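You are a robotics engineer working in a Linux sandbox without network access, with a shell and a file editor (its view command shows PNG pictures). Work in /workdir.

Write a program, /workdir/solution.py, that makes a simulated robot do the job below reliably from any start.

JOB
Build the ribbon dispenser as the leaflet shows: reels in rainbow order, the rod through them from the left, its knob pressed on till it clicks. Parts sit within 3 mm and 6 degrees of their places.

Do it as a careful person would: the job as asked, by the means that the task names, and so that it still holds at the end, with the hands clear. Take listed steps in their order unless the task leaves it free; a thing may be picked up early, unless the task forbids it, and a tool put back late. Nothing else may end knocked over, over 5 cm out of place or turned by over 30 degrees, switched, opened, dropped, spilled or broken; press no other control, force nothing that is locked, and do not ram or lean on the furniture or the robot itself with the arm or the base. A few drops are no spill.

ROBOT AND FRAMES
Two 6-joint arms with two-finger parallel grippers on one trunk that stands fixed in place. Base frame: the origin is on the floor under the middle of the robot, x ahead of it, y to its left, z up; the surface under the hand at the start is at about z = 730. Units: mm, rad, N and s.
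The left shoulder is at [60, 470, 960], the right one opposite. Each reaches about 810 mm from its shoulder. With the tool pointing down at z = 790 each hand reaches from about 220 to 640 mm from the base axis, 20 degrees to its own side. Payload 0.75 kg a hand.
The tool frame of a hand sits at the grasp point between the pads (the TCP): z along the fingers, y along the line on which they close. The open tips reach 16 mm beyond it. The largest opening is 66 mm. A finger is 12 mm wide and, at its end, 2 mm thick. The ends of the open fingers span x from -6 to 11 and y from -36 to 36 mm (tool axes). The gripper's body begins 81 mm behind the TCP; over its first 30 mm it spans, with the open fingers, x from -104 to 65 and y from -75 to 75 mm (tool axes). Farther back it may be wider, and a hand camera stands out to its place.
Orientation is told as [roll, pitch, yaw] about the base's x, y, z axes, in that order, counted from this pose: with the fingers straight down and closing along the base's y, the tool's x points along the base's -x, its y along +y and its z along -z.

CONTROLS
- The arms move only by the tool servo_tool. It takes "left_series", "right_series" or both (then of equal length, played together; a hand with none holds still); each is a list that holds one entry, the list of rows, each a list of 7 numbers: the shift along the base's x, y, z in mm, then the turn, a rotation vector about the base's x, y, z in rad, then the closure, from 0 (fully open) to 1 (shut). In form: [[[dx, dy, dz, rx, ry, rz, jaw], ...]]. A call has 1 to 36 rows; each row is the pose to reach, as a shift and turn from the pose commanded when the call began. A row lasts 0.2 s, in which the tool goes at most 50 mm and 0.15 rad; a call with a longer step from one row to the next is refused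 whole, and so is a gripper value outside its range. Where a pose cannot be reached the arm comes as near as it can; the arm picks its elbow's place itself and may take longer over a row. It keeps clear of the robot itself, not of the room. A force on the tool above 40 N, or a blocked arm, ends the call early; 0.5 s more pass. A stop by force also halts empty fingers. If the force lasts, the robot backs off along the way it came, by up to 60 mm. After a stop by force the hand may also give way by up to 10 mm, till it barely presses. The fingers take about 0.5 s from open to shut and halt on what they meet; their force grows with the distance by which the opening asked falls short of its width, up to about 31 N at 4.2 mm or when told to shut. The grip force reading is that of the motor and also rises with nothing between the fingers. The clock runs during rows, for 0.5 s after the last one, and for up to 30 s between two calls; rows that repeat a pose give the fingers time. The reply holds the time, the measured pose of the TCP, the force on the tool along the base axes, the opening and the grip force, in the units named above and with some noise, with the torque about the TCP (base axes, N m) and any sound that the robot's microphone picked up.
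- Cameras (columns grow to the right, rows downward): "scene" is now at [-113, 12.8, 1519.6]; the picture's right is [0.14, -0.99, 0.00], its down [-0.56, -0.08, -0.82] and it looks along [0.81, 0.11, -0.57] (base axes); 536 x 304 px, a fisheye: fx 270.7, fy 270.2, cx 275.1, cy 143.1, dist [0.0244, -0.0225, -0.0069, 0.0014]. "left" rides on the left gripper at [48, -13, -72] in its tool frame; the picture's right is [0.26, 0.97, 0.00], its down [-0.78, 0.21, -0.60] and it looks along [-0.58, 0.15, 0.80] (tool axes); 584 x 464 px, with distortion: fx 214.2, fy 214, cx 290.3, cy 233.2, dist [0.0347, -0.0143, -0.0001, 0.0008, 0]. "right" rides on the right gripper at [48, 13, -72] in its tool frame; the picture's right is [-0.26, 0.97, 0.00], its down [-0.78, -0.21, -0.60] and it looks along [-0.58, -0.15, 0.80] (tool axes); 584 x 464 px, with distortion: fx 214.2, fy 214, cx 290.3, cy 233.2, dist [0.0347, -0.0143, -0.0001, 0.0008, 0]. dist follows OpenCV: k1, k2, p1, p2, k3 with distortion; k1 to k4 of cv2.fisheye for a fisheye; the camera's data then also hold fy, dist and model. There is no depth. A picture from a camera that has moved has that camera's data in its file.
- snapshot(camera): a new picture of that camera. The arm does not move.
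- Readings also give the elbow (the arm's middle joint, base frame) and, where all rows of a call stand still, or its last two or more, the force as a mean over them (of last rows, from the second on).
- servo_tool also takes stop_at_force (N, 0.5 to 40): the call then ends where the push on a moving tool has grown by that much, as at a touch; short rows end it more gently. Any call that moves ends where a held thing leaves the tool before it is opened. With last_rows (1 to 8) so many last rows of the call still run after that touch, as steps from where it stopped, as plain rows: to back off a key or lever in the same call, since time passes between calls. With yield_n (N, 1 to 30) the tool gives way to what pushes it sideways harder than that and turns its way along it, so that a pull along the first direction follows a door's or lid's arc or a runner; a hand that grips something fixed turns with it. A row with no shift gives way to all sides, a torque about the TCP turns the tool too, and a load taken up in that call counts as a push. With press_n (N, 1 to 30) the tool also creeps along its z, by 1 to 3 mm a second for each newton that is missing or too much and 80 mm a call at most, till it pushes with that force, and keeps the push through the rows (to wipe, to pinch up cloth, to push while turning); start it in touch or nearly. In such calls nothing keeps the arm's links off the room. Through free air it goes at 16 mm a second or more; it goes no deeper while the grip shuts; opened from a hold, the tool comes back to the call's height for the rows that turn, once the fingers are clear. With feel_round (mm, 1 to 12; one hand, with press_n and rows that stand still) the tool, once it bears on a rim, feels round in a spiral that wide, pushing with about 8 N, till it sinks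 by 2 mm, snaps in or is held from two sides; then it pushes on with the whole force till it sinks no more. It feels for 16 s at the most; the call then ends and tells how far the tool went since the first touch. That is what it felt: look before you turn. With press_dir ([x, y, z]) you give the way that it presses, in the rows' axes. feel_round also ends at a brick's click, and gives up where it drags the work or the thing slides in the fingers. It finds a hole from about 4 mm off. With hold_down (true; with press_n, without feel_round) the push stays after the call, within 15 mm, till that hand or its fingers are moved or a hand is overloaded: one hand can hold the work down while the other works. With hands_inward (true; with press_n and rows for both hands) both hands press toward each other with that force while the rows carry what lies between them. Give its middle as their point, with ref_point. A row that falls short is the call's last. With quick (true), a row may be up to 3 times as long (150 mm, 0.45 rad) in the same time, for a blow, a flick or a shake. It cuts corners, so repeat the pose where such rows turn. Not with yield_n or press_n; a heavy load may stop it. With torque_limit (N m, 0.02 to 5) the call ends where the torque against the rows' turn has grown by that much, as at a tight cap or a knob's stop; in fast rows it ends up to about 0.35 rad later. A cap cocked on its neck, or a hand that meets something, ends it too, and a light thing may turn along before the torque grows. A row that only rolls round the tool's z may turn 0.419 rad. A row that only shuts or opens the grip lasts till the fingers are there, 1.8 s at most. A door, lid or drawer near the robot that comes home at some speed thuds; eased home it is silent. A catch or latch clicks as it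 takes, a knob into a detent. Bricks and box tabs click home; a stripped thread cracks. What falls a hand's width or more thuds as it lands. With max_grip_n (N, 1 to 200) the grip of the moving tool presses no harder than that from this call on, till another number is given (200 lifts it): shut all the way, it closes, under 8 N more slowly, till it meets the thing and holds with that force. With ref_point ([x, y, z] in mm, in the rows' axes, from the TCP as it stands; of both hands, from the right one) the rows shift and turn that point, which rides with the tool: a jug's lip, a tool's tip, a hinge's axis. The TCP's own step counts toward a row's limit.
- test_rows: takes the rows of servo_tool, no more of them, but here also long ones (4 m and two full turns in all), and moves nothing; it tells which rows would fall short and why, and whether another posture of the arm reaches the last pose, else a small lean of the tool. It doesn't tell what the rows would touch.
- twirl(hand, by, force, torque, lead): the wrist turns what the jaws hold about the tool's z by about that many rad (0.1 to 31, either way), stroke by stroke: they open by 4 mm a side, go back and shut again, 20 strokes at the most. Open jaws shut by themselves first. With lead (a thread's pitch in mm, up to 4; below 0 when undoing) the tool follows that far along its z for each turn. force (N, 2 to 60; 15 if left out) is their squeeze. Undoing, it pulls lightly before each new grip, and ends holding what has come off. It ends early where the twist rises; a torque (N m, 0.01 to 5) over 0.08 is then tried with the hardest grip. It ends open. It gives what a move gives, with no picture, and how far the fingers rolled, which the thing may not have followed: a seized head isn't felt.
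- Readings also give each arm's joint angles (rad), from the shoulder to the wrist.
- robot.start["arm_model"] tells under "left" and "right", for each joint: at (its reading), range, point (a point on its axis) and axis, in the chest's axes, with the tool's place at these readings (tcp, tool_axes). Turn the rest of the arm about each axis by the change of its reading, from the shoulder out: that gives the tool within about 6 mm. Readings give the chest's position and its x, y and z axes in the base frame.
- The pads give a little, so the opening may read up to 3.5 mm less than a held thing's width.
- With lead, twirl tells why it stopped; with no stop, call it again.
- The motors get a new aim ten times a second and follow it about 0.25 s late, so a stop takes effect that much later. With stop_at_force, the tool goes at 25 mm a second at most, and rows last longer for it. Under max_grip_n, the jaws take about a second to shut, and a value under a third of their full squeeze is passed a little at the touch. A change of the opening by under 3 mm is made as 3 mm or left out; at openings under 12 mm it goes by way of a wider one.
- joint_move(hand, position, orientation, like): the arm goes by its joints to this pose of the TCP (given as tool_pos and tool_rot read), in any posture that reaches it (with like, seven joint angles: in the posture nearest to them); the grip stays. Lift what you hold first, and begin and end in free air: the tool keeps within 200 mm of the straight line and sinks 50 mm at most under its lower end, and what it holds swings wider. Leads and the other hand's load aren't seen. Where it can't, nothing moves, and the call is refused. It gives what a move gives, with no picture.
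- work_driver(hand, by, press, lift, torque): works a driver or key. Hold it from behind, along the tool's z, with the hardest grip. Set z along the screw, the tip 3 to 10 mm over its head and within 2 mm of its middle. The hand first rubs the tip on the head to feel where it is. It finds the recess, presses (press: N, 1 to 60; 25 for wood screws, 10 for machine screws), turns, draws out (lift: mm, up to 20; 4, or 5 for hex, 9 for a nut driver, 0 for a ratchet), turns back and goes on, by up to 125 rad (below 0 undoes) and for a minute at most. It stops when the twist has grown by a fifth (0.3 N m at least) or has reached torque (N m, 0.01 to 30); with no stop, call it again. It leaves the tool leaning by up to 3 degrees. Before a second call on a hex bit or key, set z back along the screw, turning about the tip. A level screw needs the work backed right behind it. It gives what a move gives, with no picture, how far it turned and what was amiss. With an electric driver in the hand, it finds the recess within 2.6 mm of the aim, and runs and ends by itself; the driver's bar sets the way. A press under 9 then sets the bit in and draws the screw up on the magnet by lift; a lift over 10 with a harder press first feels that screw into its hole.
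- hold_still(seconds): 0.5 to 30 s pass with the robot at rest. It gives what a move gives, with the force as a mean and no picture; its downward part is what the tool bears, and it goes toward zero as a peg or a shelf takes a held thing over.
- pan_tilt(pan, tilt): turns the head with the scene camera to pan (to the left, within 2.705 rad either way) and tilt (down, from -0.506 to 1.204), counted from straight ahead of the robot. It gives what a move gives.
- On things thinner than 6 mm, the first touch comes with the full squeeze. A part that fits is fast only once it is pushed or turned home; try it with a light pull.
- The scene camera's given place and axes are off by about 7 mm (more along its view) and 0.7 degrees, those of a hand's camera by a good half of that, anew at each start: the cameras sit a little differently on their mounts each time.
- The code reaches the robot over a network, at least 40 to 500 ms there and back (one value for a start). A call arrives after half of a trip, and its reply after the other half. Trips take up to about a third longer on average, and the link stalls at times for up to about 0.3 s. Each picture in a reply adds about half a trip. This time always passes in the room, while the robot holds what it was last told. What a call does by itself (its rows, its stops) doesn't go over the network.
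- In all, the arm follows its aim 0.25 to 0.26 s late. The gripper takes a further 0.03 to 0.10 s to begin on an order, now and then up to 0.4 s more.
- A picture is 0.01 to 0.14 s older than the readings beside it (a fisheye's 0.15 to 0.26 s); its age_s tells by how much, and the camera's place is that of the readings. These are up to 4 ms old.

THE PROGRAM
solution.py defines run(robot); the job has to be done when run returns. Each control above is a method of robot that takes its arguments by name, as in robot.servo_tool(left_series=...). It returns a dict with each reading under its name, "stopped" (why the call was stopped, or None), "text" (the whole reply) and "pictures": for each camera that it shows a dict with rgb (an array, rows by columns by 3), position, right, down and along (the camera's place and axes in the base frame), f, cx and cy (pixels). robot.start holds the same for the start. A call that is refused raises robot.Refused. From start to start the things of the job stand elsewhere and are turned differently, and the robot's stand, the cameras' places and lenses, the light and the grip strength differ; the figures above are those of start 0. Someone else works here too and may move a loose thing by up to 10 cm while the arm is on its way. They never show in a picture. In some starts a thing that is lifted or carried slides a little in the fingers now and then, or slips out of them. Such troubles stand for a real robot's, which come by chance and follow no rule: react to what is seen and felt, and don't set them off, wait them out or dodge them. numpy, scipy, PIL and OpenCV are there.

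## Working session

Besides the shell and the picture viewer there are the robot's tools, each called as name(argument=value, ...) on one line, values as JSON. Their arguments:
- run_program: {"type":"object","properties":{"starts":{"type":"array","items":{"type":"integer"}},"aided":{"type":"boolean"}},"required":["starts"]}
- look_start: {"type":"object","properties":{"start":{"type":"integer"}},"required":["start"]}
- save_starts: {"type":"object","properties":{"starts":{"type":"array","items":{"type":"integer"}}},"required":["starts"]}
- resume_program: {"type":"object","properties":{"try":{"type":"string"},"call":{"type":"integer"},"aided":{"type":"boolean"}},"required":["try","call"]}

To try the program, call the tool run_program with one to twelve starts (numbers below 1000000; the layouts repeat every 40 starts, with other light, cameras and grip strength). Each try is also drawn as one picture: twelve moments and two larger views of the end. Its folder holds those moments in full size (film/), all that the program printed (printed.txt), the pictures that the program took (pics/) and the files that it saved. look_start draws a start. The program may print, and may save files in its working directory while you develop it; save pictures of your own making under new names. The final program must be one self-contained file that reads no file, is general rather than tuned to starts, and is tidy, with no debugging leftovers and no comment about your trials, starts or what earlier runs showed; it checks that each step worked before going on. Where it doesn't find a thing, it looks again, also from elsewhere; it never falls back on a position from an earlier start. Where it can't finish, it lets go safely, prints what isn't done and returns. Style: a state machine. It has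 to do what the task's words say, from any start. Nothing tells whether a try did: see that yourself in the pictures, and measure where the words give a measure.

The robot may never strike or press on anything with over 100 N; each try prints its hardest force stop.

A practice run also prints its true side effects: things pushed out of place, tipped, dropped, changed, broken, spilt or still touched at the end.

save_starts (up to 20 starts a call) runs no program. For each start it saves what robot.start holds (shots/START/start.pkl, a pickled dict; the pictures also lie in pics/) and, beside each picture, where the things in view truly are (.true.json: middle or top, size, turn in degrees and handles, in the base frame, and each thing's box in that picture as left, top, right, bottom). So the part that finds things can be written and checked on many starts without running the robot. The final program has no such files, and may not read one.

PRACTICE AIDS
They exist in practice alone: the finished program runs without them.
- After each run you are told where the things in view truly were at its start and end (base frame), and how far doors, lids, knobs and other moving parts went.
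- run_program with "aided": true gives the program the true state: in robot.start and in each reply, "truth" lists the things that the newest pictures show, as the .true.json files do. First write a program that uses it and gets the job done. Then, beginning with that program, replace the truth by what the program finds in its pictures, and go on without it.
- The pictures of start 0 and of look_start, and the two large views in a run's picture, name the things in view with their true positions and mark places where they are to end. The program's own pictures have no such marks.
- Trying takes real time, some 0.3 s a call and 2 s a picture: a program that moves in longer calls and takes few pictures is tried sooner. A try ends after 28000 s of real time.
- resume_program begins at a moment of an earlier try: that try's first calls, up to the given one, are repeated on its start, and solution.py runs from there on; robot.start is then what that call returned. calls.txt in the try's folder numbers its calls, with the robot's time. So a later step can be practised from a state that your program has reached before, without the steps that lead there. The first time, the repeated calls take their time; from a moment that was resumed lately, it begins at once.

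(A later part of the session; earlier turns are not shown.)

```bash
cd /workdir; cat src/h_job.py | tail -n +291
```

```text
        return self.release

    def seat_cheek(self):
        """Dips a corner of the tab into the slot, slides it against two walls, and rights the cheek going down."""
        bench, arm, end = self.bench, self.arm, self.approach(30 * Z)
        sides = np.array([1, np.sign(end[1, 3]), 1])
        top = shifted(end, TAB_DEPTH * Z)
        corner = top[:3, 3] - sides * (18, 5, 0)

        def stage(shift, inward, backward, force=(0, 0, 0), rows=0):
            leaning = turned_about(top, corner, np.radians([inward * sides[1], -backward, 0]))
            return arm.holding(shifted(leaning, sides * shift)), sides * force, rows

        arm.move(stage((3, 2, 5), 6, 6)[0], pace=5)
        bench.seen_load(arm)
        bench.reach(arm, stage((3, 2, 2.5), 6, 6)[0], 1.2, 4)
        arm.press(corner, stage((3, 2, -1), 6, 6, (0, 0, -1.5), 3), stage((3, -1, -1.5), 6, 6, (0, -3, -1.5), 5),
                  stage((3, 0, -3), 4, 6, (0, -1, -1), 3), stage((-1, 0, -3), 1, 6, (-1.5, 0, -1), 5),
                  stage((-1, 0, -6), 0, 3, (-1.5, 0, -2), 3), stage((0, 0, -TAB_DEPTH), 0, 0, (0, 0, -3), 5))
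        if bench.seen_load(arm, free=False)[2, 3] > end[2, 3] + 2.5:
            raise Interrupted("the cheek has not gone into its slot")
        return self.release

    def lay_reel(self):
        bench, arm, end = self.bench, self.arm, self.approach(32 * Z)
        bench.reach(arm, arm.holding(pose(np.r_[end[:2, 3], REEL_REST + 16.5], end[:3, :3])), 1.0, 6)
        arm.move(arm.holding(end), pace=4, free=False)
        if bench.seen_load(arm, free=False)[2, 3] > max(end[2, 3], REEL_REST + 5) + 3:
            raise Interrupted(f"the {self.part.name} has not gone into its pocket")
        return self.release

    def threaded(self, depth, beside=0.0):
        """The rod through the left bore, aimed at or beside the right one, its tip so far past the left cheek's face."""
        far, near = (carry(cheek.pose, BORE_HEIGHT * Z) for cheek in self.bench.cheeks)
        axis, axes = unit(near - far - beside), self.plan.end[:3, :3]
        return pose(near + (SHAFT_LENGTH + 5 - depth) * axis, turn(np.cross(axes[:, 1], axis)) @ axes)

    def depth(self):
        return self.threaded(0)[1, 3] - self.arm.load()[1, 3]

    def thread_rod(self):
        self.approach((SHAFT_LENGTH + 13) * Y)
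        return self.push_rod

    def enter(self, aim, mouths, depth, in_sight=True):
        """Tries poses at an opening's mouth in turn, till a light push takes the held part in to a depth."""
        for mouth in mouths:
            for _ in range(4):
                short, beside = aim.go(shifted(mouth, -9 * aim.way), shifted(mouth, -3.5 * aim.way))
                if beside < 0.8:
                    break
            more = np.clip(short, 0, 4)
            if aim.go(shifted(mouth, (depth + more) * aim.way))[0] - more < 2.3:
                return
            aim.go(shifted(mouth, -9 * aim.way))
            view = self.bench.look(self.arm, free=in_sight)
            if in_sight:
                self.confirm_grip(view)
        raise Interrupted(f"the {self.part.name} does not go in")

    def push_rod(self):
        """Finds the left bore with the tip, pushes the rod through the reels, and finds the right bore."""
        aim = Aim(self.arm, -Y, -SHAFT_LENGTH * Y)
        home = SHAFT_LENGTH + CHEEK_Y + 5.6 - ROD_END
        if self.depth() < 6:
            self.enter(aim, [shifted(self.threaded(0), shift) for shift in offsets_round(1.5, Y)], 10)
        for depth in np.linspace(25, 2 * CHEEK_Y - 15, 8):
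            if depth > self.depth() and aim.go(self.threaded(depth))[0] > 6:
                raise Interrupted("the rod has met a reel")
        if self.depth() < 2 * CHEEK_Y + 6:
            self.enter(aim, [self.threaded(2 * CHEEK_Y, shift) for shift in offsets_round(2.2, Y)], 10, in_sight=False)
        for _ in range(3):
            more = home - self.depth()
            if abs(more) > 0.7 and aim.go(self.threaded(home + np.clip(more / 4, -2, 2)))[0] > 6:
                raise Interrupted("the rod has not gone through the right cheek")
        return self.release

    def measure_rod(self, views, shifts):
        """Fits the rod as it lies in the bores, from starts that are shifted along them."""
        rod = self.bench.rod
        sights = [self.bench.sight(view, rod) for view in views]
        starts = [self.threaded(self.threaded(0)[1, 3] - rod.pose[1, 3] - shift) for shift in shifts]
        fits = [fit_body(ROD, sights, start, rod.doubt(start, (0.7, 2, 0.5), (0.2, 0.2, 0.3)), (7, 4, 2)) for start in starts]
        frame, _, _, share = max(fits, key=lambda fit: fit[2])
        rod.pose = frame if share > POOR_SHARE else starts[0]

    def offer_knob(self):
        self.approach((0, -30, 28))
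        return self.back_rod

    def back_rod(self):
        """Sets the left hand's shut fingertips behind the rod's head, where that is to end."""
        bench, arm, rod = self.bench, self.bench.left, self.bench.rod
        station = Station(rod, pose(carry(bench.base, (0, ROD_END, ROD_HEIGHT))), bench.obstacles(rod))
        plan = plan_carry(station, station, [arm], BACKING_POSES)
        if plan.arm is None:
            raise Interrupted("the rod's head cannot be reached")
        home, arm.opening = plan.end @ plan.grasp.pose, 0
        bench.travel(arm, shifted(home, 25 * Y))
        self.measure_rod([bench.look(each) for each in bench.arms], (0, 3, -3, 6, 10, 15))
        proud = max(rod.pose[1, 3] - plan.end[1, 3], 0)
        bench.reach(arm, shifted(home, (5 + proud) * Y), 1.0, 6)
        bench.look(arm)
        bench.reach(arm, home, 0.8, 3)
        rod.pose = shifted(rod.pose, -proud * Y)
        return self.set_knob

    def set_knob(self):
        """Feels the knob onto the rod's tip."""
        bench, arm, axes = self.bench, self.arm, self.plan.end[:3, :3]
        self.clear = pose(carry(bench.rod.pose, -(SHAFT_LENGTH + 15) * Y), axes)
        bench.left.heard = bench.right.heard = ""
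        bench.reach(arm, arm.holding(self.clear), 1.5, 6)
        view = bench.look(arm)
        self.confirm_grip(view)
        self.measure_rod([view], (0,))
        tip = pose(carry(bench.rod.pose, -SHAFT_LENGTH * Y), axes)
        self.enter(Aim(arm, Y, np.zeros(3)), [shifted(tip, shift) for shift in offsets_round(1.5, Y)], 8)
        return self.press_knob

    def press_knob(self):
        """The right hand pushes along the rod against the left one, harder each time, till the knob clicks.

        What the arms cannot keep up is given as a short push on top of a steady one."""
        bench = self.bench
        homes = {arm: arm.tool() for arm in bench.arms}
        for force in KNOB_FORCES:
            given = {arm: (arm.tool() - home)[1, 3] for arm, home in homes.items()}
            if self.clicked() or given[bench.right] - given[bench.left] > 9:
                break
            steady, commands = min(force, STEADY_FORCE), {}
            for arm, home in homes.items():
                stages = [(shifted(home, given[arm] * Y), push * np.array([0, -arm.side, -0.08]), rows)
                          for push, rows in ((steady, 4), (force, 1), (force, 1), (steady, 1))]
                commands[arm] = arm.pressing(arm.tool()[:3, 3], stages, eager=arm is bench.right)
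            with contextlib.suppress(Halted):
                drive(commands)
        bench.unload()
        if not self.clicked():
            raise Interrupted("the knob has not clicked")
        return self.centre_rod

    def clicked(self):
        return any(sound in arm.heard for sound in ("snap", "click") for arm in self.bench.arms)

    def centre_rod(self):
        """Takes the left hand away and, by the knob, shifts the rod to the middle of its play."""
        bench, arm = self.bench, self.arm
        if bench.left in bench.working:
            bench.left.move(shifted(bench.left.tool(), 20 * Y), pace=6, free=False)
            bench.park(bench.left)
        bench.seen_load(arm, free=False)
        start = arm.tool()
        for _ in range(4):
            more = self.plan.end[1, 3] - arm.load()[1, 3]
            if abs(more) > 0.7:
                arm.move(shifted(start, ((arm.tool() - start)[1, 3] + more) * Y), pace=3, free=False)
                bench.unload()
        bench.rod.pose = shifted(bench.rod.pose, (arm.load()[1, 3] + 2 * ROD_END - bench.rod.pose[1, 3]) * Y)
        return self.release

    def pegs(self):
        """The pegs' tips, the one under the hand's camera first."""
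        tips = [carry(cheek.pose, PEG_TIP * Z) for cheek in self.bench.cheeks]
        return np.array(sorted(tips, key=lambda tip: -tip @ self.arm.tool()[:3, 0]))

    def over_pegs(self, index, heights, beside=0.0):
        """The rail with its holes so high over the pegs' tips, and one of them right over its peg."""
        mouths, axes = self.pegs() + np.outer(heights, Z), self.plan.end[:3, :3]
        way = unit(mouths[1] - mouths[0])
        tilt = turn(np.cross(axes[:, 1], way) * np.sign(axes[:, 1] @ way))
        return pose(mouths[index] + beside + (1 - 2 * index) * CHEEK_Y * way + 5 * tilt[:, 2], tilt @ axes)

    def hook(self, index, high, low, sunk):
        """Lowers the rail by stages, and aims it anew each time, till one of its holes is seen to be on its peg."""
        bench, arm = self.bench, self.arm
        hole = carry(inverse(self.over_pegs(index, (0, 0))), self.pegs()[index])
        aim = Aim(arm, -Z, hole)
        for beside in offsets_round(1.0, Z):
            for _ in range(4):
                if aim.go(self.over_pegs(index, high, beside), self.over_pegs(index, low, beside))[1] < 0.8:
                    break
            view = bench.look(arm)
            if not bench.watch_grip(view):
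                break
            for cheek in bench.cheeks:
                bench.watch_lean(cheek, view)
            aim.go(self.over_pegs(index, low, beside), self.over_pegs(index, sunk, beside))
            x, y, z = carry(bench.seen_load(arm, free=False), hole) - self.pegs()[index]
            if z < -1.8 and np.hypot(x, y) < 8:
                return
        raise Interrupted("the rail does not go onto a peg")

    def fit_rail(self):
        """Sets the lower end of the tilted rail on its peg."""
        self.approach(25 * Z)
        self.hook(0, (8, 16), (3, 11), (-5, 3))
        return self.level_rail

    def level_rail(self):
        """Sets the other end on its peg, and presses the rail down onto the cheeks."""
        arm, end = self.arm, self.plan.end
        self.hook(1, (-4, 6), (-5, 3), (-7, -5))
        arm.press(end[:3, 3], (arm.holding(end), -3 * Z, 5))
        shift, angle = misfit(self.part, self.bench.seen_load(arm, free=False), end)
        if shift > 3 or angle > 2:
            raise Interrupted("the rail has not gone onto both pegs")
        return self.release

    # ------------------------------------------------------------ trouble, and the end

    def recover(self):
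        """Backs the empty hands out, and goes on according to whether the part is still held."""
        bench = self.bench
        for arm in bench.working:
            if arm.held is not None and not arm.grips():
                arm.held.pose, arm.held.grip, arm.held = arm.load(), None, None
        bench.unload()
        for arm in bench.working:
            if arm.held is None and bench.room(arm, arm.angles) < 20:
                if arm.opening > 0 or arm is self.arm:
                    arm.set_opening(max(arm.opening, min(arm.width + 14, FULL_OPENING)))
                arm.move(arm.tool() @ pose(-40 * Z), pace=8, free=False)
        if self.part.grip is not None:
            return self.centre_rod if self.part is bench.knob and self.clicked() else self.withdraw
        return self.choose if self.task.done or self.task.setbacks > MOST_SETBACKS else self.find

    def withdraw(self):
        """Draws the held part back the way it went in."""
        bench, arm, part = self.bench, self.arm, self.part
        self.misses += 1
        if part is bench.rod and bench.on_axis(part, arm.load()):
            aim = Aim(arm, Y, -SHAFT_LENGTH * Y)
            for depth in np.linspace(self.depth(), -16, int(self.depth() / 20) + 3)[1:]:
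                aim.go(self.threaded(depth))
        else:
            arm.move(arm.holding(self.clear), pace=6, free=False)
        return self.review_grip

    def finish(self):
        """Lets go of what is still held and puts the hands away."""
        for arm in list(self.bench.working):
            if arm.held is not None:
                arm.held.grip, arm.held = None, None
                arm.set_opening(min(arm.width + 14, FULL_OPENING))
                arm.move(arm.tool() @ pose(-40 * Z), pace=8, free=False)
            self.bench.park(arm)
        return self.report

    def report(self):
        missing = [task.part.name for task in self.tasks if not task.done] if self.tasks else ["the whole dispenser"]
        print("not done: " + ", ".join(missing) if missing else "the dispenser is built")


def run(robot):
    Job(robot).run()
```

```bash
cd /workdir; cat src/f_parts.py; cat dev/t73.py; cat dev/t74.py; cat dev/t71.py; cat dev/h70.py; cat dev/mk.sh
```

```text
# ---------------------------------------------------------------- parts and how to hold them

TIP, PAD_MIDDLE = 16.0, 2.6
HALF_TURNS = [pose(rotation=turn(np.pi * axis)) for axis in (X, Y, Z)]
SPINS = [pose(rotation=turn(angle * Y)) for angle in np.radians(np.arange(0, 360, 7.5))]
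ON_FACE, ON_SIDE = turn(np.pi / 2 * X), turn(np.pi / 2 * Y)


class Grasp:
    """A tool pose on a part: the fingertips reach a given depth beyond a point, leaning about the closing line."""

    def __init__(self, point, closing, lean, depth, width, cost):
        along = turn(np.radians(lean) * closing) @ -Z
        self.pose = pose(point, np.c_[np.cross(closing, along), closing, along]) @ pose((-PAD_MIDDLE, 0, depth - TIP))
        self.width, self.cost = width, cost
        self.opening = min(width + 16, 62 if width < 52 else FULL_OPENING) if width else 0


class Kind:
    """What is known of a kind of part: its grasps, the turns that leave it alike, the ways it can lie
    (first the one in which it is set down), and the share of its edges that must match for it to count as seen."""

    def __init__(self, grasps, symmetries, rests, least_share=FAIR_SHARE):
        self.grasps, self.symmetries, self.rests, self.least_share = grasps, symmetries, rests, least_share
        self.round = len(symmetries) >= len(SPINS)


def leans(most):
    return range(-most, most + 1, 10)


FACE_GRASPS = [Grasp((-15, 0, 39), Y, lean, 6, 10, 0) for lean in leans(60)]  # beside the bore, in which a pad can catch
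EDGE_GRASPS = [Grasp((0, 0, height), X, lean, depth, 54, 3 - depth / 10 + abs(height - 48) / 20)
               for height in (32, 48, 60) for lean in leans(140) for depth in (-1, 1, 3, 10)]
CHEEK_KIND = Kind(
    FACE_GRASPS + EDGE_GRASPS,
    [pose(), HALF_TURNS[2]],
    [pose(), pose((0, 0, 5), ON_FACE), pose((0, 0, 27), ON_SIDE)])
RIM_GRASPS = [Grasp((0, 0, 0), X, lean, depth, 50, 1 - depth / 10) for lean in leans(90) for depth in (4, 7, 10)]
REEL_KIND = Kind(
    RIM_GRASPS + [Grasp((0, 0, 0), X, lean, -2, 50, 2) for lean in leans(90) if abs(lean) > 40]
    + [Grasp((0, 0, 20), Y, lean, 7, 18, 1.5) for lean in (-40, 0, 40)],
    SPINS + [spin @ HALF_TURNS[2] for spin in SPINS],
    [pose((0, 0, 9), ON_FACE), pose((0, 0, 25))], 0.35)
ROD_KIND = Kind(
    [Grasp((0, 9, 0), sign * X, sign * lean, depth, 22, 1 - depth / 8)
     for sign in SIGNS for lean in range(-60, 1, 10) for depth in (3, 5, 8)],
    SPINS, [pose((0, 0, 10.9), turn(0.035 * X))], POOR_SHARE)
KNOB_KIND = Kind(
    [Grasp((0, -9, 0), sign * X, sign * lean, depth, 22, 1 - depth / 8)
     for sign in SIGNS for lean in range(-60, 91, 10) for depth in (3, 5, 8)],
    SPINS, [pose((0, 0, 11)), pose((0, 0, 0), ON_FACE.T), pose((0, 0, 19), ON_FACE)], 0.35)
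END_GRASPS = [grasp for grasp in KNOB_KIND.grasps if min(grasp.pose[1, 0], grasp.pose[1, 2]) > 0.45]
RAIL_KIND = Kind(
    [Grasp((0, offset, 0), X, lean, depth, 22, abs(offset - 36) / 30 + (lean / 50) ** 2 - depth / 5)
     for offset in (-36, -12, 12, 33, 48) for lean in leans(50) for depth in (-1, 1, 3.4)],
    [pose()] + HALF_TURNS, [pose((0, 0, 5)), pose((0, 0, 11), ON_SIDE)])
BACKING_POSES = [Grasp((0, HEAD_LENGTH, -1.5) + 5.2 * turn(np.radians(-lean) * X) @ Y, -X, lean, 0, 0, 0)
                 for lean in (40, 50)]  # a corner of the shut fingertips just under the middle of the rod's head


class Part:
    """A loose part: where it is believed to be, in the board frame, or in the tool's while it is held."""

    def __init__(self, name, kind, shape, colour, frame, stands=()):
        self.name, self.kind, self.shape, self.colour = name, kind, shape, colour
        self.pose, self.stands = frame, stands
        self.grasp = self.grip = self.grip_doubt = None
        self.skin = np.vstack([shape.corners[::3], shape.edges[::6, :3]])

    def middle(self):
        return carry(self.pose, self.shape.middle)

    def doubt(self, frame, shift, angle):
        """Covariance of its pose from deviations along the outer axes; a round part's spin is left alone."""
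        covariance = spread(shift, angle)
        if self.kind.round:
            keep = np.eye(6)
            keep[3:, 3:] -= 0.999 * np.outer(frame[:3, 1], frame[:3, 1])
            covariance = keep @ covariance @ keep.T
        return covariance


def misfit(part, frame, place):
    """How far a part's pose is from a place, in mm and degrees, whichever way round it is."""
    if part.kind.round:
        angle = degrees_between(frame[:3, 1], place[:3, 1])
        angle = min(angle, 180 - angle) if part.kind is REEL_KIND else angle
    else:
        angle = min(np.degrees(np.linalg.norm(difference(frame @ other, place)[3:])) for other in part.kind.symmetries)
    return np.linalg.norm(frame[:3, 3] - place[:3, 3]), angle


def distinct(part, frames):
    """Those of a part's poses that differ from the ones before them."""
    kept = []
    for frame in frames:
        if all(np.greater(misfit(part, frame, other), (5, 10)).any() for other in kept):
            kept.append(frame)
    return kept


def tube(sections, spacing):
    """Points on the skin of a tube through rectangular (z, x0, x1, y0, y1) sections."""
    points = []
    for first, last in zip(sections, sections[1:]):
        for z, x0, x1, y0, y1 in np.linspace(first, last, int(abs(first[0] - last[0]) / spacing) + 2):
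            xs, ys = (np.linspace(a, b, int((b - a) / spacing) + 2) for a, b in ((x0, x1), (y0, y1)))
            points += [(x, y, z) for x in xs for y in (y0, y1)] + [(x, y, z) for x in (x0, x1) for y in ys[1:-1]]
    return np.array(points)


FINGER_SKIN = np.vstack([tube([(TIP, -3, 8.4, 0, 2.5), (4, -6.5, 11.3, 0, 6), (-20, -15, 17.3, 2, 13)], 4),
                         tube([(-26, -18, 19, 3, 15), (-52, -26, 23, 6, 26), (-80, -24, 22, 6, 26)], 10)])
BODY_SKIN = np.vstack([tube([(-81, -12, 12, -12, 12), (-81, -40, 25, -28, 28), (-81, -60, 38, -44, 44),
                             (-81, -82, 52, -60, 60), (-81, -104, 65, -75, 75), (-115, -104, 65, -75, 75)], 17),
                       tube([(-135, -70, 60, -55, 55), (-250, -50, 50, -50, 50)], 25),
                       tube([(-66, 38, 62, -24, 24), (-80, 38, 66, -24, 24)], 12)])
SIGHT_LINE = np.linspace((48, 0, -72), (10, 0, 0), 18)
SURROUNDINGS = Shape([block((-900, 900), (-1200, 1200), (-50, -6), "mat", traced=False),
                      block((-300, 300), (-900, MAT[2] - 50), (-6, 40), "mat", traced=False),
                      block((-300, 300), (MAT[3] + 80, 900), (-6, 40), "mat", traced=False),
                      block((MAT[1] + 75, 500), (-900, 900), (-6, 270), "mat", traced=False)])


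def finger_skin(opening):
    half = FINGER_SKIN + Y * opening / 2
    return np.vstack([half, half * [1, -1, 1]])


def finger_bodies(tool, opening):
    return [(FINGERS[side], tool @ pose(side * Y * opening / 2)) for side in SIGNS]


def clearance(points, bodies, limit):
    """How far the nearest of the points stays outside the bodies, up to a limit."""
    for shape, frame in bodies:
        local = carry(inverse(frame), points)
        near = ((shape.lows < local.max(0) + limit) & (shape.highs > local.min(0) - limit)).all(1)
        for i in np.flatnonzero(near):
            close = local[((local > shape.lows[i] - limit) & (local < shape.highs[i] + limit)).all(1)]
            if len(close):
                planes = shape.pieces[i].planes
                limit = min(limit, (close @ planes[:, :3].T + planes[:, 3]).max(1).min())
                if limit < 0:
                    return limit
    return limit


def posture_cost(arm, tool):
    """Low for a posture that is upright and far from the arm's limits and the trunk."""
    q = arm.joints(tool) if tool[2, 2] < -0.3 else None
    room = -1 if q is None else arm.trunk_room(q)
    if room < 0:
        return np.inf
    return (1.5 * (1 + tool[2, 2]) + 2.5 * max(0, 1.4 - q[2]) ** 2 + 40 * max(0, q[1] - 1.05) ** 2
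            + 8 * max(0, 0.55 - q[4]) ** 2 + 0.04 * (q[3] ** 2 + q[5] ** 2) + 3 * max(0, 1 - room / 35) ** 2)


def crowding_cost(tool, grasp, obstacles):
    """Low where the hand has room at a grasp, open and shut, and on its way out, and its camera sees the fingers."""
    back = tool @ pose(-18 * Z)
    fingers = np.vstack([carry(tool, finger_skin(grasp.width)), carry(tool, finger_skin(grasp.opening)),
                         carry(back, finger_skin(grasp.opening))])
    finger_room = clearance(fingers, obstacles, 3.0)
    body_room = clearance(carry(tool, BODY_SKIN), obstacles, 18.0) if finger_room > 0.5 else 0
    if body_room < 5:
        return np.inf
    hidden = clearance(carry(tool, SIGHT_LINE), obstacles, 0.0) < 0
    return 1.5 * (1 - finger_room / 3) ** 2 + 2 * (1 - body_room / 18) ** 2 + 3 * hidden


class Station:
    """A place where a part is taken or left, with what stands round it.

    The part may have to come in along a long straight lead, and may be let go a little high."""

    def __init__(self, part, frame, obstacles, preference=None, heights=(0,), lead=(0,)):
        self.frames = [frame @ symmetry for symmetry in part.kind.symmetries]
        self.obstacles, self.preference, self.heights, self.lead = obstacles, preference, heights, lead
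        self.options, self.crowding = functools.cache(self.options), functools.cache(self.crowding)

    def options(self, arm, grasp):
        """The ways round and the heights of the part in which an arm reaches a grasp on it, cheapest first."""
        found = []
        for way, frame in enumerate(self.frames):
            tool = frame @ grasp.pose
            cost = max(posture_cost(arm, shifted(tool, shift)) for shift in self.lead)
            if cost < np.inf:
                cost += self.preference(tool) if self.preference else 0
                found += [(cost + 0.15 * height, way, height) for height in self.heights]
        return sorted(found)

    def crowding(self, grasp, way, height):
        return crowding_cost(shifted(self.frames[way], height * Z) @ grasp.pose, grasp, self.obstacles)

    def best(self, arm, grasp, bound=np.inf):
        """The cheapest pose of the part for an arm and a grasp, and its cost."""
        frame = None
        for cost, way, height in self.options(arm, grasp):
            if cost >= bound:
                break
            cost += self.crowding(grasp, way, height)
            if cost < bound:
                frame, bound = shifted(self.frames[way], height * Z), cost
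        return frame, bound


class Plan:
    def __init__(self, cost=np.inf, arm=None, grasp=None, start=None, end=None):
        self.cost, self.arm, self.grasp, self.start, self.end = cost, arm, grasp, start, end
        self.grip = grasp and inverse(grasp.pose)

    def upset_by(self, grip):
        """Whether the part sits so differently in the fingers that the hand may have no room at the end."""
        change = difference(inverse(grip), inverse(self.grip))
        return np.linalg.norm(change[:3]) > 3.5 or np.linalg.norm(change[3:]) > 0.1


def plan_carry(source, target, arms, grasps, bound=np.inf):
    """The best arm and grasp to take a part from one station to another."""
    candidates = [(grasp.cost + source.options(arm, grasp)[0][0] + target.options(arm, grasp)[0][0], arm, grasp)
                  for arm, grasp in itertools.product(arms, grasps) if source.options(arm, grasp) and target.options(arm, grasp)]
    plan = Plan(bound)
    for least, arm, grasp in sorted(candidates, key=lambda candidate: candidate[0]):
        if least >= plan.cost:
            break
        start, take = source.best(arm, grasp, plan.cost - grasp.cost - target.options(arm, grasp)[0][0])
        if start is not None:
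            end, leave = target.best(arm, grasp, plan.cost - grasp.cost - take)
            if end is not None:
                plan = Plan(grasp.cost + take + leave, arm, grasp, start, end)
    return plan
from t71 import *
for d in sorted(glob.glob('/workdir/runs/'+sys.argv[1]+'*')):
    V=sorted(int(os.path.basename(f)[:-4]) for f in glob.glob(d+'/views/*'))
    cks=sorted(glob.glob(d+'/ck/*_take.pkl'),key=lambda f:int(os.path.basename(f).split('_')[0]))
    job,st,n=H.U(open(cks[0],'rb')).load(); b=job.bench; was=b.rail.pose; b.rail.pose=None
    vs=[load(d,k,b) for k in V if k<=n]; t=time.time(); ok=b.spot(b.rail,vs); print(d[-7:],'rail',ok,ok and np.array(misfit(b.rail,b.rail.pose,was)),'%.0fs'%(time.time()-t)); o=''
    for ck in cks:
        job,st,n=H.U(open(ck,'rb')).load(); b=job.bench; p=job.part; p.pose=was=job.plan.start
        v=load(d,[k for k in V if k>n][0],b); v.fingers=finger_bodies(v.tool,job.plan.grasp.opening)
        ok=b.unmoved(p,v); true=p.pose; p.pose=None; f=b.spot(p,[v]); o+=' %s:%d/%s'%(p.name[:3],ok,'%.0f'%misfit(p,p.pose,true)[0] if f else '-')
    print(o,flush=True)
from t71 import *
d='/workdir/runs/042_start6'
V=sorted(int(os.path.basename(f)[:-4]) for f in glob.glob(d+'/views/*'))
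cks=sorted(glob.glob(d+'/ck/*_take.pkl'),key=lambda f:int(os.path.basename(f).split('_')[0]))
job,st,n=H.U(open(cks[0],'rb')).load(); b=job.bench; part=b.rail; print(part.pose[:3,3]); b.rail.pose=None
vs=[load(d,k,b) for k in V if k<=n]; S=[b.sight(v,part) for v in vs]
E=[Evidence(v,bo,part.colour) for v,bo,_ in S]; ims=[]
for rests in (part.kind.rests,None):
  fr=distinct(part,sightings(E,part.shape,part.colour,rests)); print(len(fr))
  for f in fr[:6]:
    r=fit_body(part.shape,S,f,part.doubt(f,(5,5,1),(2,2,8)),(12,8,5,3,2)); print('  ',f[:3,3],f[:3,1],r[0][:3,3],'%.0f/%.2f c%.2f'%(r[2],r[3],b.coloured(part,r[0],vs)))
for e,v in list(zip(E,vs))[::2]:
    im=v.sample(RASTER).transpose(1,0,2)[::-1,::-1]; m=e.marks.reshape(RASTER.shape[:2]).T[::-1,::-1]; ims+=[im,np.dstack([m*100+100]*3)]
lib.show('a',lib.tile(ims,4))
# offline: re-run spot on the first views after each drop
import sys,glob,pickle,os,numpy as np,time
os.chdir('/tmp'); sys.path.insert(0,'/workdir/dev')
import prog as P, harness as H, lib
from prog import *
np.set_printoptions(precision=1,suppress=True)
def load(d,k,b):
    v,bod,_,_=pickle.load(open(f'{d}/views/{k:03d}.pkl','rb')); v.rgb=v.rgb.astype(np.float32)
    v.arm=[a for a in b.arms if a.name==v.arm][0]; old=v.tool; v.tool=v.pose@inverse(v.arm.lens())
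    v.fingers=finger_bodies(v.tool,66); balance(v,b.in_view(v)); return v
if __name__=='__main__':
  ims=[]
  for d in sorted(glob.glob('/workdir/runs/'+sys.argv[1]+'*')):
    V=sorted(int(os.path.basename(f)[:-4]) for f in glob.glob(d+'/views/*'))
    for l in open(d+'/trace.txt'):
        if 'PRINT TEST DROP' in l and any(w in l for w in sys.argv[2].split(',')):
            n=int(l.split()[0]); ck=min(k for k in [int(os.path.basename(f).split('_')[0]) for f in glob.glob(d+'/ck/*_find.pkl')] if k>=n)
            job,st,_=H.U(open(d+'/ck/%03d_find.pkl'%ck,'rb')).load(); b=job.bench; part=job.part
            likely=[part.pose,b.base@job.task.place,*part.stands]; part.pose=None
            ks=[v for v in V if v>n][:3]; vs=[load(d,k,b) for k in ks]; o=''
            for s,least in ((vs[:1],POOR_SHARE),(vs,FAIR_SHARE)):
                t=time.time(); part.pose=None; ok=b.spot(part,s,likely,least); t=time.time()-t
                if ok:
                    f=fit_body(part.shape,[b.sight(v,part) for v in s],part.pose,spread(.01,.01),(2,))
                    o+=' | %s %s %.2f c%.2f %.1fs'%(part.middle(),part.pose[:3,1],f[3],b.coloured(part,part.pose,s),t)
                else: o+=' | none %.1fs'%t
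            if ok and len(sys.argv)>3:
                t=time.time(); new=job.leaflet(); job.task=[k for k in new if k.part is part][0]
                try: job.prepare(); T=job.plan.start@job.plan.grasp.pose; o+=' plan %s %.1f w%d %s %s'%(job.plan.arm.name[0],job.plan.cost,job.plan.grasp.width,job.delivery.__name__,job.plan.end[:3,3])
                except Interrupted: o+=' NO GRASP'
                o+=' %.0fs'%(time.time()-t)
            print(d[-2:],n,part.name,o,flush=True)
            v=vs[0]; sets=[edge_traces(v,[0],[(part.shape,part.pose)]+b.sight(v,part)[1],2,2.0)] if ok else []
            im=lib.overlay(v,sets,lib.around(v,part.middle(),60) if ok else (172,112,412,352),2 if ok else 1,.75); cv2.putText(im,d[-2:]+' %d'%n,(3,14),0,.5,(0,255,255)); ims.append(im)
  lib.show('a',lib.tile(ims,5))
def hook(job,state):
    import numpy as np
    L=harness.L; real=L.r; seed=int(abs(real.start['left_tool_pos'][0]*1000+real.start['right_tool_pos'][1]*10)+real.start['pictures']['scene']['rgb'].sum()%1000)
    rng=np.random.default_rng(seed); dropped=set(); armed=[False]
    class R:
        start=real.start; Refused=real.Refused
        def __getattr__(s,n): return getattr(real,n)
        def servo_tool(s,**k):
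            arm=job.arm; key=arm and arm.name+'_series'
            if armed[0] and arm.held is not None and list(k)==[key] and len(k[key][0])>8:
                armed[0]=False; dropped.add(id(arm.held)); rows=k[key][0]; n=int(rng.integers(3,min(len(rows)-3,22)))
                rows=[list(r) for r in rows[:n+3]]
                for r in rows[n:]: r[6]=max(0,1-(arm.held.grasp.width+14)/66)
                rows+=[rows[-1]]*3+[rows[-1][:6]+[1]]*4
                r=real.servo_tool(**{key:[rows]}); r['stopped']='TEST DROP of %s in row %d'%(arm.held.name,n); return r
            return real.servo_tool(**k)
    L.r=R()
    rg=P.Job.review_grip
    def review_grip(j):
        s=rg(j); armed[0]=id(j.part) not in dropped and any(w in j.part.name for w in WHICH); return s
    P.Job.review_grip=review_grip
    fin=P.Job.finish
    def finish(j):
        if j.task is not None and not j.task.done and j.task in j.tasks and j.part.grip is None and (j.part.kind is REEL_KIND or j.part is j.bench.knob or ONLY):
            P.print('GIVE UP',j.part.name); j.tasks.remove(j.task); return j.choose
        return fin(j)
    P.Job.finish=finish
    lf=P.Job.leaflet
    if ONLY: P.Job.leaflet=lambda j: lf(j)[:ONLY]
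    job.most=4
WHICH=('reel','rod','knob','rail'); ONLY=0
#!/bin/bash
# mk.sh [checkpoint glob] [hook file] : dev build;   mk.sh final : clean build
cd /workdir; cat src/[a-y]_*.py > dev/prog.py; python3 -m py_compile dev/prog.py || exit 1
if [ "$1" = final ]; then cp dev/prog.py solution.py; exit; fi
{ echo "import sys; sys.path.insert(0,'/workdir/dev'); import harness; from prog import *; import prog as P; hook=None"; [ -n "$2" ] && cat dev/$2; echo "def run(robot): harness.run(robot,'$1' or None,hook)"; } > solution.py
```

```bash
cd /workdir; cat src/a_geometry.py src/b_model.py
```

```text
"""Builds the ribbon dispenser with two arms.

All planning is done in the board frame: its origin lies on the mat under the middle of the
dispenser's base, x points away from the robot, y to the left along the rod, z up (mm, rad).
Each hand's camera is located by fitting a model of the kit to its picture; that corrects the
arm's readings and shows how a part sits in the fingers. A state machine runs the leaflet's steps.
"""
import contextlib
import copy
import functools
import itertools

import cv2
import numpy as np
from scipy.linalg import block_diag
from scipy.ndimage import gaussian_filter1d
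from scipy.optimize import linear_sum_assignment
from scipy.spatial import ConvexHull
from scipy.spatial.transform import Rotation

X, Y, Z = np.eye(3)


# ---------------------------------------------------------------- geometry

def unit(v):
    v = np.asarray(v, float)
    return v / (np.linalg.norm(v, axis=-1, keepdims=True) + 1e-12)


def turn(vector):
    """Rotation matrix of a rotation vector."""
    return cv2.Rodrigues(np.asarray(vector, float))[0]


def turn_vector(matrix):
    return Rotation.from_matrix(matrix).as_rotvec()


def nearest_rotation(matrix):
    u, _, vt = np.linalg.svd(matrix)
    return u @ vt


def pose(position=(0, 0, 0), rotation=None):
    result = np.eye(4)
    result[:3, 3] = position
    if rotation is not None:
        result[:3, :3] = rotation
    return result


def inverse(frame):
    return pose(-frame[:3, :3].T @ frame[:3, 3], frame[:3, :3].T)


def carry(frame, points):
    return np.asarray(points, float) @ frame[:3, :3].T + frame[:3, 3]


def shifted(frame, shift):
    return pose(frame[:3, 3] + shift, frame[:3, :3])


def nudged(frame, change):
    """The frame moved by a shift and a turn about its own origin, both in the outer axes."""
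    return pose(frame[:3, 3] + change[:3], turn(change[3:]) @ frame[:3, :3])


def difference(goal, frame):
    """The change that nudges a frame onto the goal."""
    return np.r_[goal[:3, 3] - frame[:3, 3], turn_vector(goal[:3, :3] @ frame[:3, :3].T)]


def between(first, last, share):
    return nudged(first, share * difference(last, first))


def turned_about(frame, point, vector):
    return pose(point, turn(vector)) @ pose(-np.asarray(point, float)) @ frame


def skew(v):
    return np.array([[0, -v[2], v[1]], [v[2], 0, -v[0]], [-v[1], v[0], 0]])


def both(rotation):
    """The 6 x 6 matrix that turns a shift and a turn together."""
    return np.kron(np.eye(2), rotation)


def spread(shift, angle, rotation=np.eye(3)):
    """Covariance of a pose from deviations in mm and degrees along the given axes."""
    sigma = np.r_[np.broadcast_to(shift, 3), np.radians(np.broadcast_to(angle, 3))]
    return both(rotation) @ np.diag(sigma ** 2) @ both(rotation).T


def degrees_between(a, b):
    return np.degrees(np.arccos(np.clip(np.dot(unit(a), unit(b)), -1, 1)))


# ---------------------------------------------------------------- the kit, as convex pieces

COLOURS = {
    "mat": (112, 112, 116), "walnut": (135, 92, 72), "maple": (215, 178, 125), "brass": (185, 140, 55),
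    "label": (235, 210, 160), "white": (225, 218, 210), "hollow": (45, 32, 26), "bore": (120, 114, 108),
    "red": (200, 45, 50), "orange": (230, 120, 40), "yellow": (225, 190, 55), "green": (65, 150, 70),
    "blue": (55, 105, 190), "purple": (130, 65, 165), "black": (25, 24, 24),
}
RAINBOW = ("red", "orange", "yellow", "green", "blue", "purple")
TABLE_HEIGHT = 730.0
MAT = (-190, 130, -340, 380)
GRID_PITCH = 20
BASE_TOP = 16.0
CHEEK_Y = 76.5
TAB_DEPTH = 12.0
CHEEK_TOP = 74.0
PEG_TIP = 83.0
BORE_HEIGHT = 39.4
CHEEK_SEAT = BASE_TOP - TAB_DEPTH
ROD_HEIGHT = CHEEK_SEAT + BORE_HEIGHT
SHAFT_LENGTH, HEAD_LENGTH = 176.0, 18.0
KNOB_LENGTH, KNOB_DEPTH = 19.0, 9.8
ROD_END = (SHAFT_LENGTH - KNOB_DEPTH) / 2
REEL_REST = 43.5
POCKET_PITCH = 22.5


class Piece:
    """A convex solid of one colour: its bounding planes and sample points along its edges."""

    def __init__(self, points, colour, step=2.0, traced=True):
        self.colour = colour
        hull = ConvexHull(np.asarray(points, float))
        corners, faces = hull.points, hull.equations
        self.corners = corners[hull.vertices]
        self.planes = faces[np.unique(np.round(faces, 4) + 0.0, axis=0, return_index=True)[1]]
        self.middle = (corners.min(0) + corners.max(0)) / 2
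        self.radius = np.linalg.norm(corners - self.middle, axis=1).max()
        samples = [np.empty((0, 12))]
        for i, k in np.ndindex(hull.neighbors.shape if traced else (0, 0)):
            j = hull.neighbors[i, k]
            if j < i or faces[i, :3] @ faces[j, :3] > 0.9999:
                continue
            a, b = corners[np.delete(hull.simplices[i], k)]
            length = np.linalg.norm(b - a)
            if length > 0.5:
                count = max(1, round(length / step))
                spots = a + (np.arange(count)[:, None] + 0.5) / count * (b - a)
                rest = np.r_[(b - a) / length, faces[i, :3], faces[j, :3]]
                samples.append(np.c_[spots, np.tile(rest, (count, 1))])
        self.edges = np.vstack(samples)


def block(x, y, z, colour, **options):
    return Piece(list(itertools.product(x, y, z)), colour, **options)


def prism(outline, axis, ends, colour, **options):
    return Piece([np.insert(np.array(p, float), axis, e) for p in outline for e in ends], colour, **options)


def lathe(profile, axis, colour, centre=(0, 0), sides=24):
    """A solid of revolution from (place along the axis, radius) pairs."""
    angles = np.arange(sides) * 2 * np.pi / sides
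    ring = np.c_[np.cos(angles), np.sin(angles)] * (1 + 3.3 / sides ** 2)
    return Piece([np.insert(centre + r * p, axis, e) for e, r in profile for p in ring], colour)


def arc(u, v, radius, quarter):
    angles = (quarter + np.linspace(0, 1, 5)) * np.pi / 2
    return list(np.c_[u + radius * np.cos(angles), v + radius * np.sin(angles)])


def rounded(half_u, half_v, radius):
    u, v = half_u - radius, half_v - radius
    return arc(u, v, radius, 0) + arc(-u, v, radius, 1) + arc(-u, -v, radius, 2) + arc(u, -v, radius, 3)


def disc(half_length, radius, axis, colour, centre=(0, 0), sides=20):
    return lathe([(-half_length, radius), (half_length, radius)], axis, colour, centre, sides)


class Shape:
    """A rigid set of pieces."""

    def __init__(self, pieces):
        self.pieces = pieces
        self.edges = np.vstack([p.edges for p in pieces])
        self.middles = np.array([p.middle for p in pieces])
        self.radii = np.array([p.radius for p in pieces])
        self.corners = np.vstack([p.corners for p in pieces])
        self.lows = np.array([p.corners.min(0) for p in pieces])
        self.highs = np.array([p.corners.max(0) for p in pieces])
        self.middle = (self.lows.min(0) + self.highs.max(0)) / 2
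        self.colours = np.array([COLOURS[p.colour] for p in pieces], float)


REEL_STANDS = [(x, y) for x in (-25, 75) for y in (-180, -240, -300)]
CHEEK_STANDS = [(75, 230), (75, 310)]
ROD_STAND = (-96, 346, 17)
KNOB_STAND = (-130, -230.6, 11)
SIGNS = (-1, 1)


def board_shape():
    pieces = [block(MAT[:2], MAT[2:], (-6, 0), "mat", step=5)]
    for a, b in itertools.product(SIGNS, SIGNS):
        pieces.append(block((a * 24.5, a * 50.5), (b * 95.5, b * 103.5), (0, 7.8), "maple"))
        pieces.append(block((a * 42.5, a * 50.5), (b * 77.5, b * 95.5), (0, 7.8), "maple"))
        for x, y in CHEEK_STANDS:
            pieces.append(block((x + a * 14, x + a * 24), (y + b * 5.6, y + b * 11.6), (0, 10), "maple"))
    for a in SIGNS:
        for y in (200, 300):
            x = ROD_STAND[0]
            pieces.append(block((x + a * 6, x + a * 12.3), (y - 5, y + 5), (0, 17), "maple"))
        x, y = KNOB_STAND[0], KNOB_STAND[1] - 9.5
        pieces.append(block((x + a * 8.5, x + a * 12.5), (y - 12, y + 12), (0, 2.8), "maple"))
        for x, y in REEL_STANDS:
            wedge = [(x + a * u, z) for u, z in ((9, 0), (25.5, 0), (25.5, 13), (21.5, 13))]
            pieces.append(prism(wedge, 1, (y - 13, y + 13), "maple"))
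            pieces.append(block((x - 11, x + 11), (y + a * 10.2, y + a * 13), (0, 12), "maple"))
    return Shape(pieces)


def base_shape():
    pieces = [prism(rounded(42, 95, 7), 2, (0, BASE_TOP), "walnut"),
              block((-39, -30), (-30, 30), (BASE_TOP, 16.7), "label")]
    for a in SIGNS:
        pieces.append(block((-18.4, 18.4), (a * 71.1, a * 81.9), (15.9, BASE_TOP + 0.02), "hollow"))
        wedge = [(a * x, z) for x, z in ((12, 16), (25.4, 16), (25.4, 29), (21.3, 29), (12, 18))]
        pieces.append(prism(wedge, 1, (-69, 69), "walnut"))
    for y in (np.arange(7) - 3) * POCKET_PITCH:
        fin = [(y - 1.5, 16), (y + 1.5, 16), (y - 1.5, 30), (y + 1.5, 30), (y - 0.3, 32), (y + 0.3, 32)]
        pieces.append(prism(fin, 0, (-17, 17), "walnut", traced=False))
    return Shape(pieces)


def cheek_shape():
    """Origin in the middle of the tab's end."""
    top = CHEEK_TOP - 6
    outline = [(-27, TAB_DEPTH), (27, TAB_DEPTH)] + arc(21, top, 6, 0) + arc(-21, top, 6, 1)
    return Shape([prism(outline, 1, (-5, 5), "maple"),
                  block((-18, 18), (-5, 5), (0, TAB_DEPTH), "maple"),
                  lathe([(CHEEK_TOP, 3), (PEG_TIP - 1.2, 3), (PEG_TIP, 2)], 2, "brass", sides=16),
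                  disc(5.02, 5.6, 1, "hollow", (0, BORE_HEIGHT), 16)])


def reel_shape(colour):
    flanges = [lathe([(a * 7.5, 25), (a * 9, 25)], 1, "white", sides=48) for a in SIGNS]
    return Shape(flanges + [disc(7.5, 23.8, 1, colour, sides=36), disc(9.02, 22, 1, colour, sides=36),
                            disc(9.04, 13, 1, "white"), disc(9.06, 8.3, 1, "bore")])


def rod_shape():
    """Origin under the head; the shaft runs along -y."""
    shaft = [(0, 5), (1.5 - SHAFT_LENGTH, 5), (-SHAFT_LENGTH, 3.8)]
    return Shape([lathe(shaft, 1, "maple"), lathe([(0, 9), (2, 11), (14, 11), (HEAD_LENGTH, 7)], 1, "walnut")])


def knob_shape():
    """Origin in the mouth of its hole, which faces +y."""
    return Shape([lathe([(0, 8), (-3, 11), (-15, 11), (-KNOB_LENGTH, 7)], 1, "white"),
                  lathe([(0.02, 5.2), (-1, 5.2)], 1, "bore", sides=16)])


def rail_shape():
    holes = [disc(5.02, 3.4, 2, "hollow", (0, a * CHEEK_Y), 16) for a in SIGNS]
    return Shape([prism(rounded(11, 88, 5), 2, (-5, 5), "walnut")] + holes)


def finger_shape(side):
    """One finger in the tool's axes, with its tip's inner face at y = 0."""
    sections = [(16.3, -2.2, 7.8, 0, 2.5), (-38, -21.5, 20, 5, 18), (-52, -25.5, 22, 6, 25), (-60, -22, 20, 6.5, 25)]
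    blade = [(x, side * y, z) for z, *r in sections for x in r[:2] for y in r[2:]]
    return Shape([Piece(blade, "black", traced=False),
                  block((-20, 18), (side * 6.5, side * 25), (-82, -60), "black", traced=False)])


BOARD, BASE, CHEEK, ROD, KNOB, RAIL = (board_shape(), base_shape(), cheek_shape(), rod_shape(),
                                       knob_shape(), rail_shape())
FIXTURES = Shape(BOARD.pieces[1:])
REELS = {colour: reel_shape(colour) for colour in RAINBOW}
FINGERS = {side: finger_shape(side) for side in SIGNS}
```

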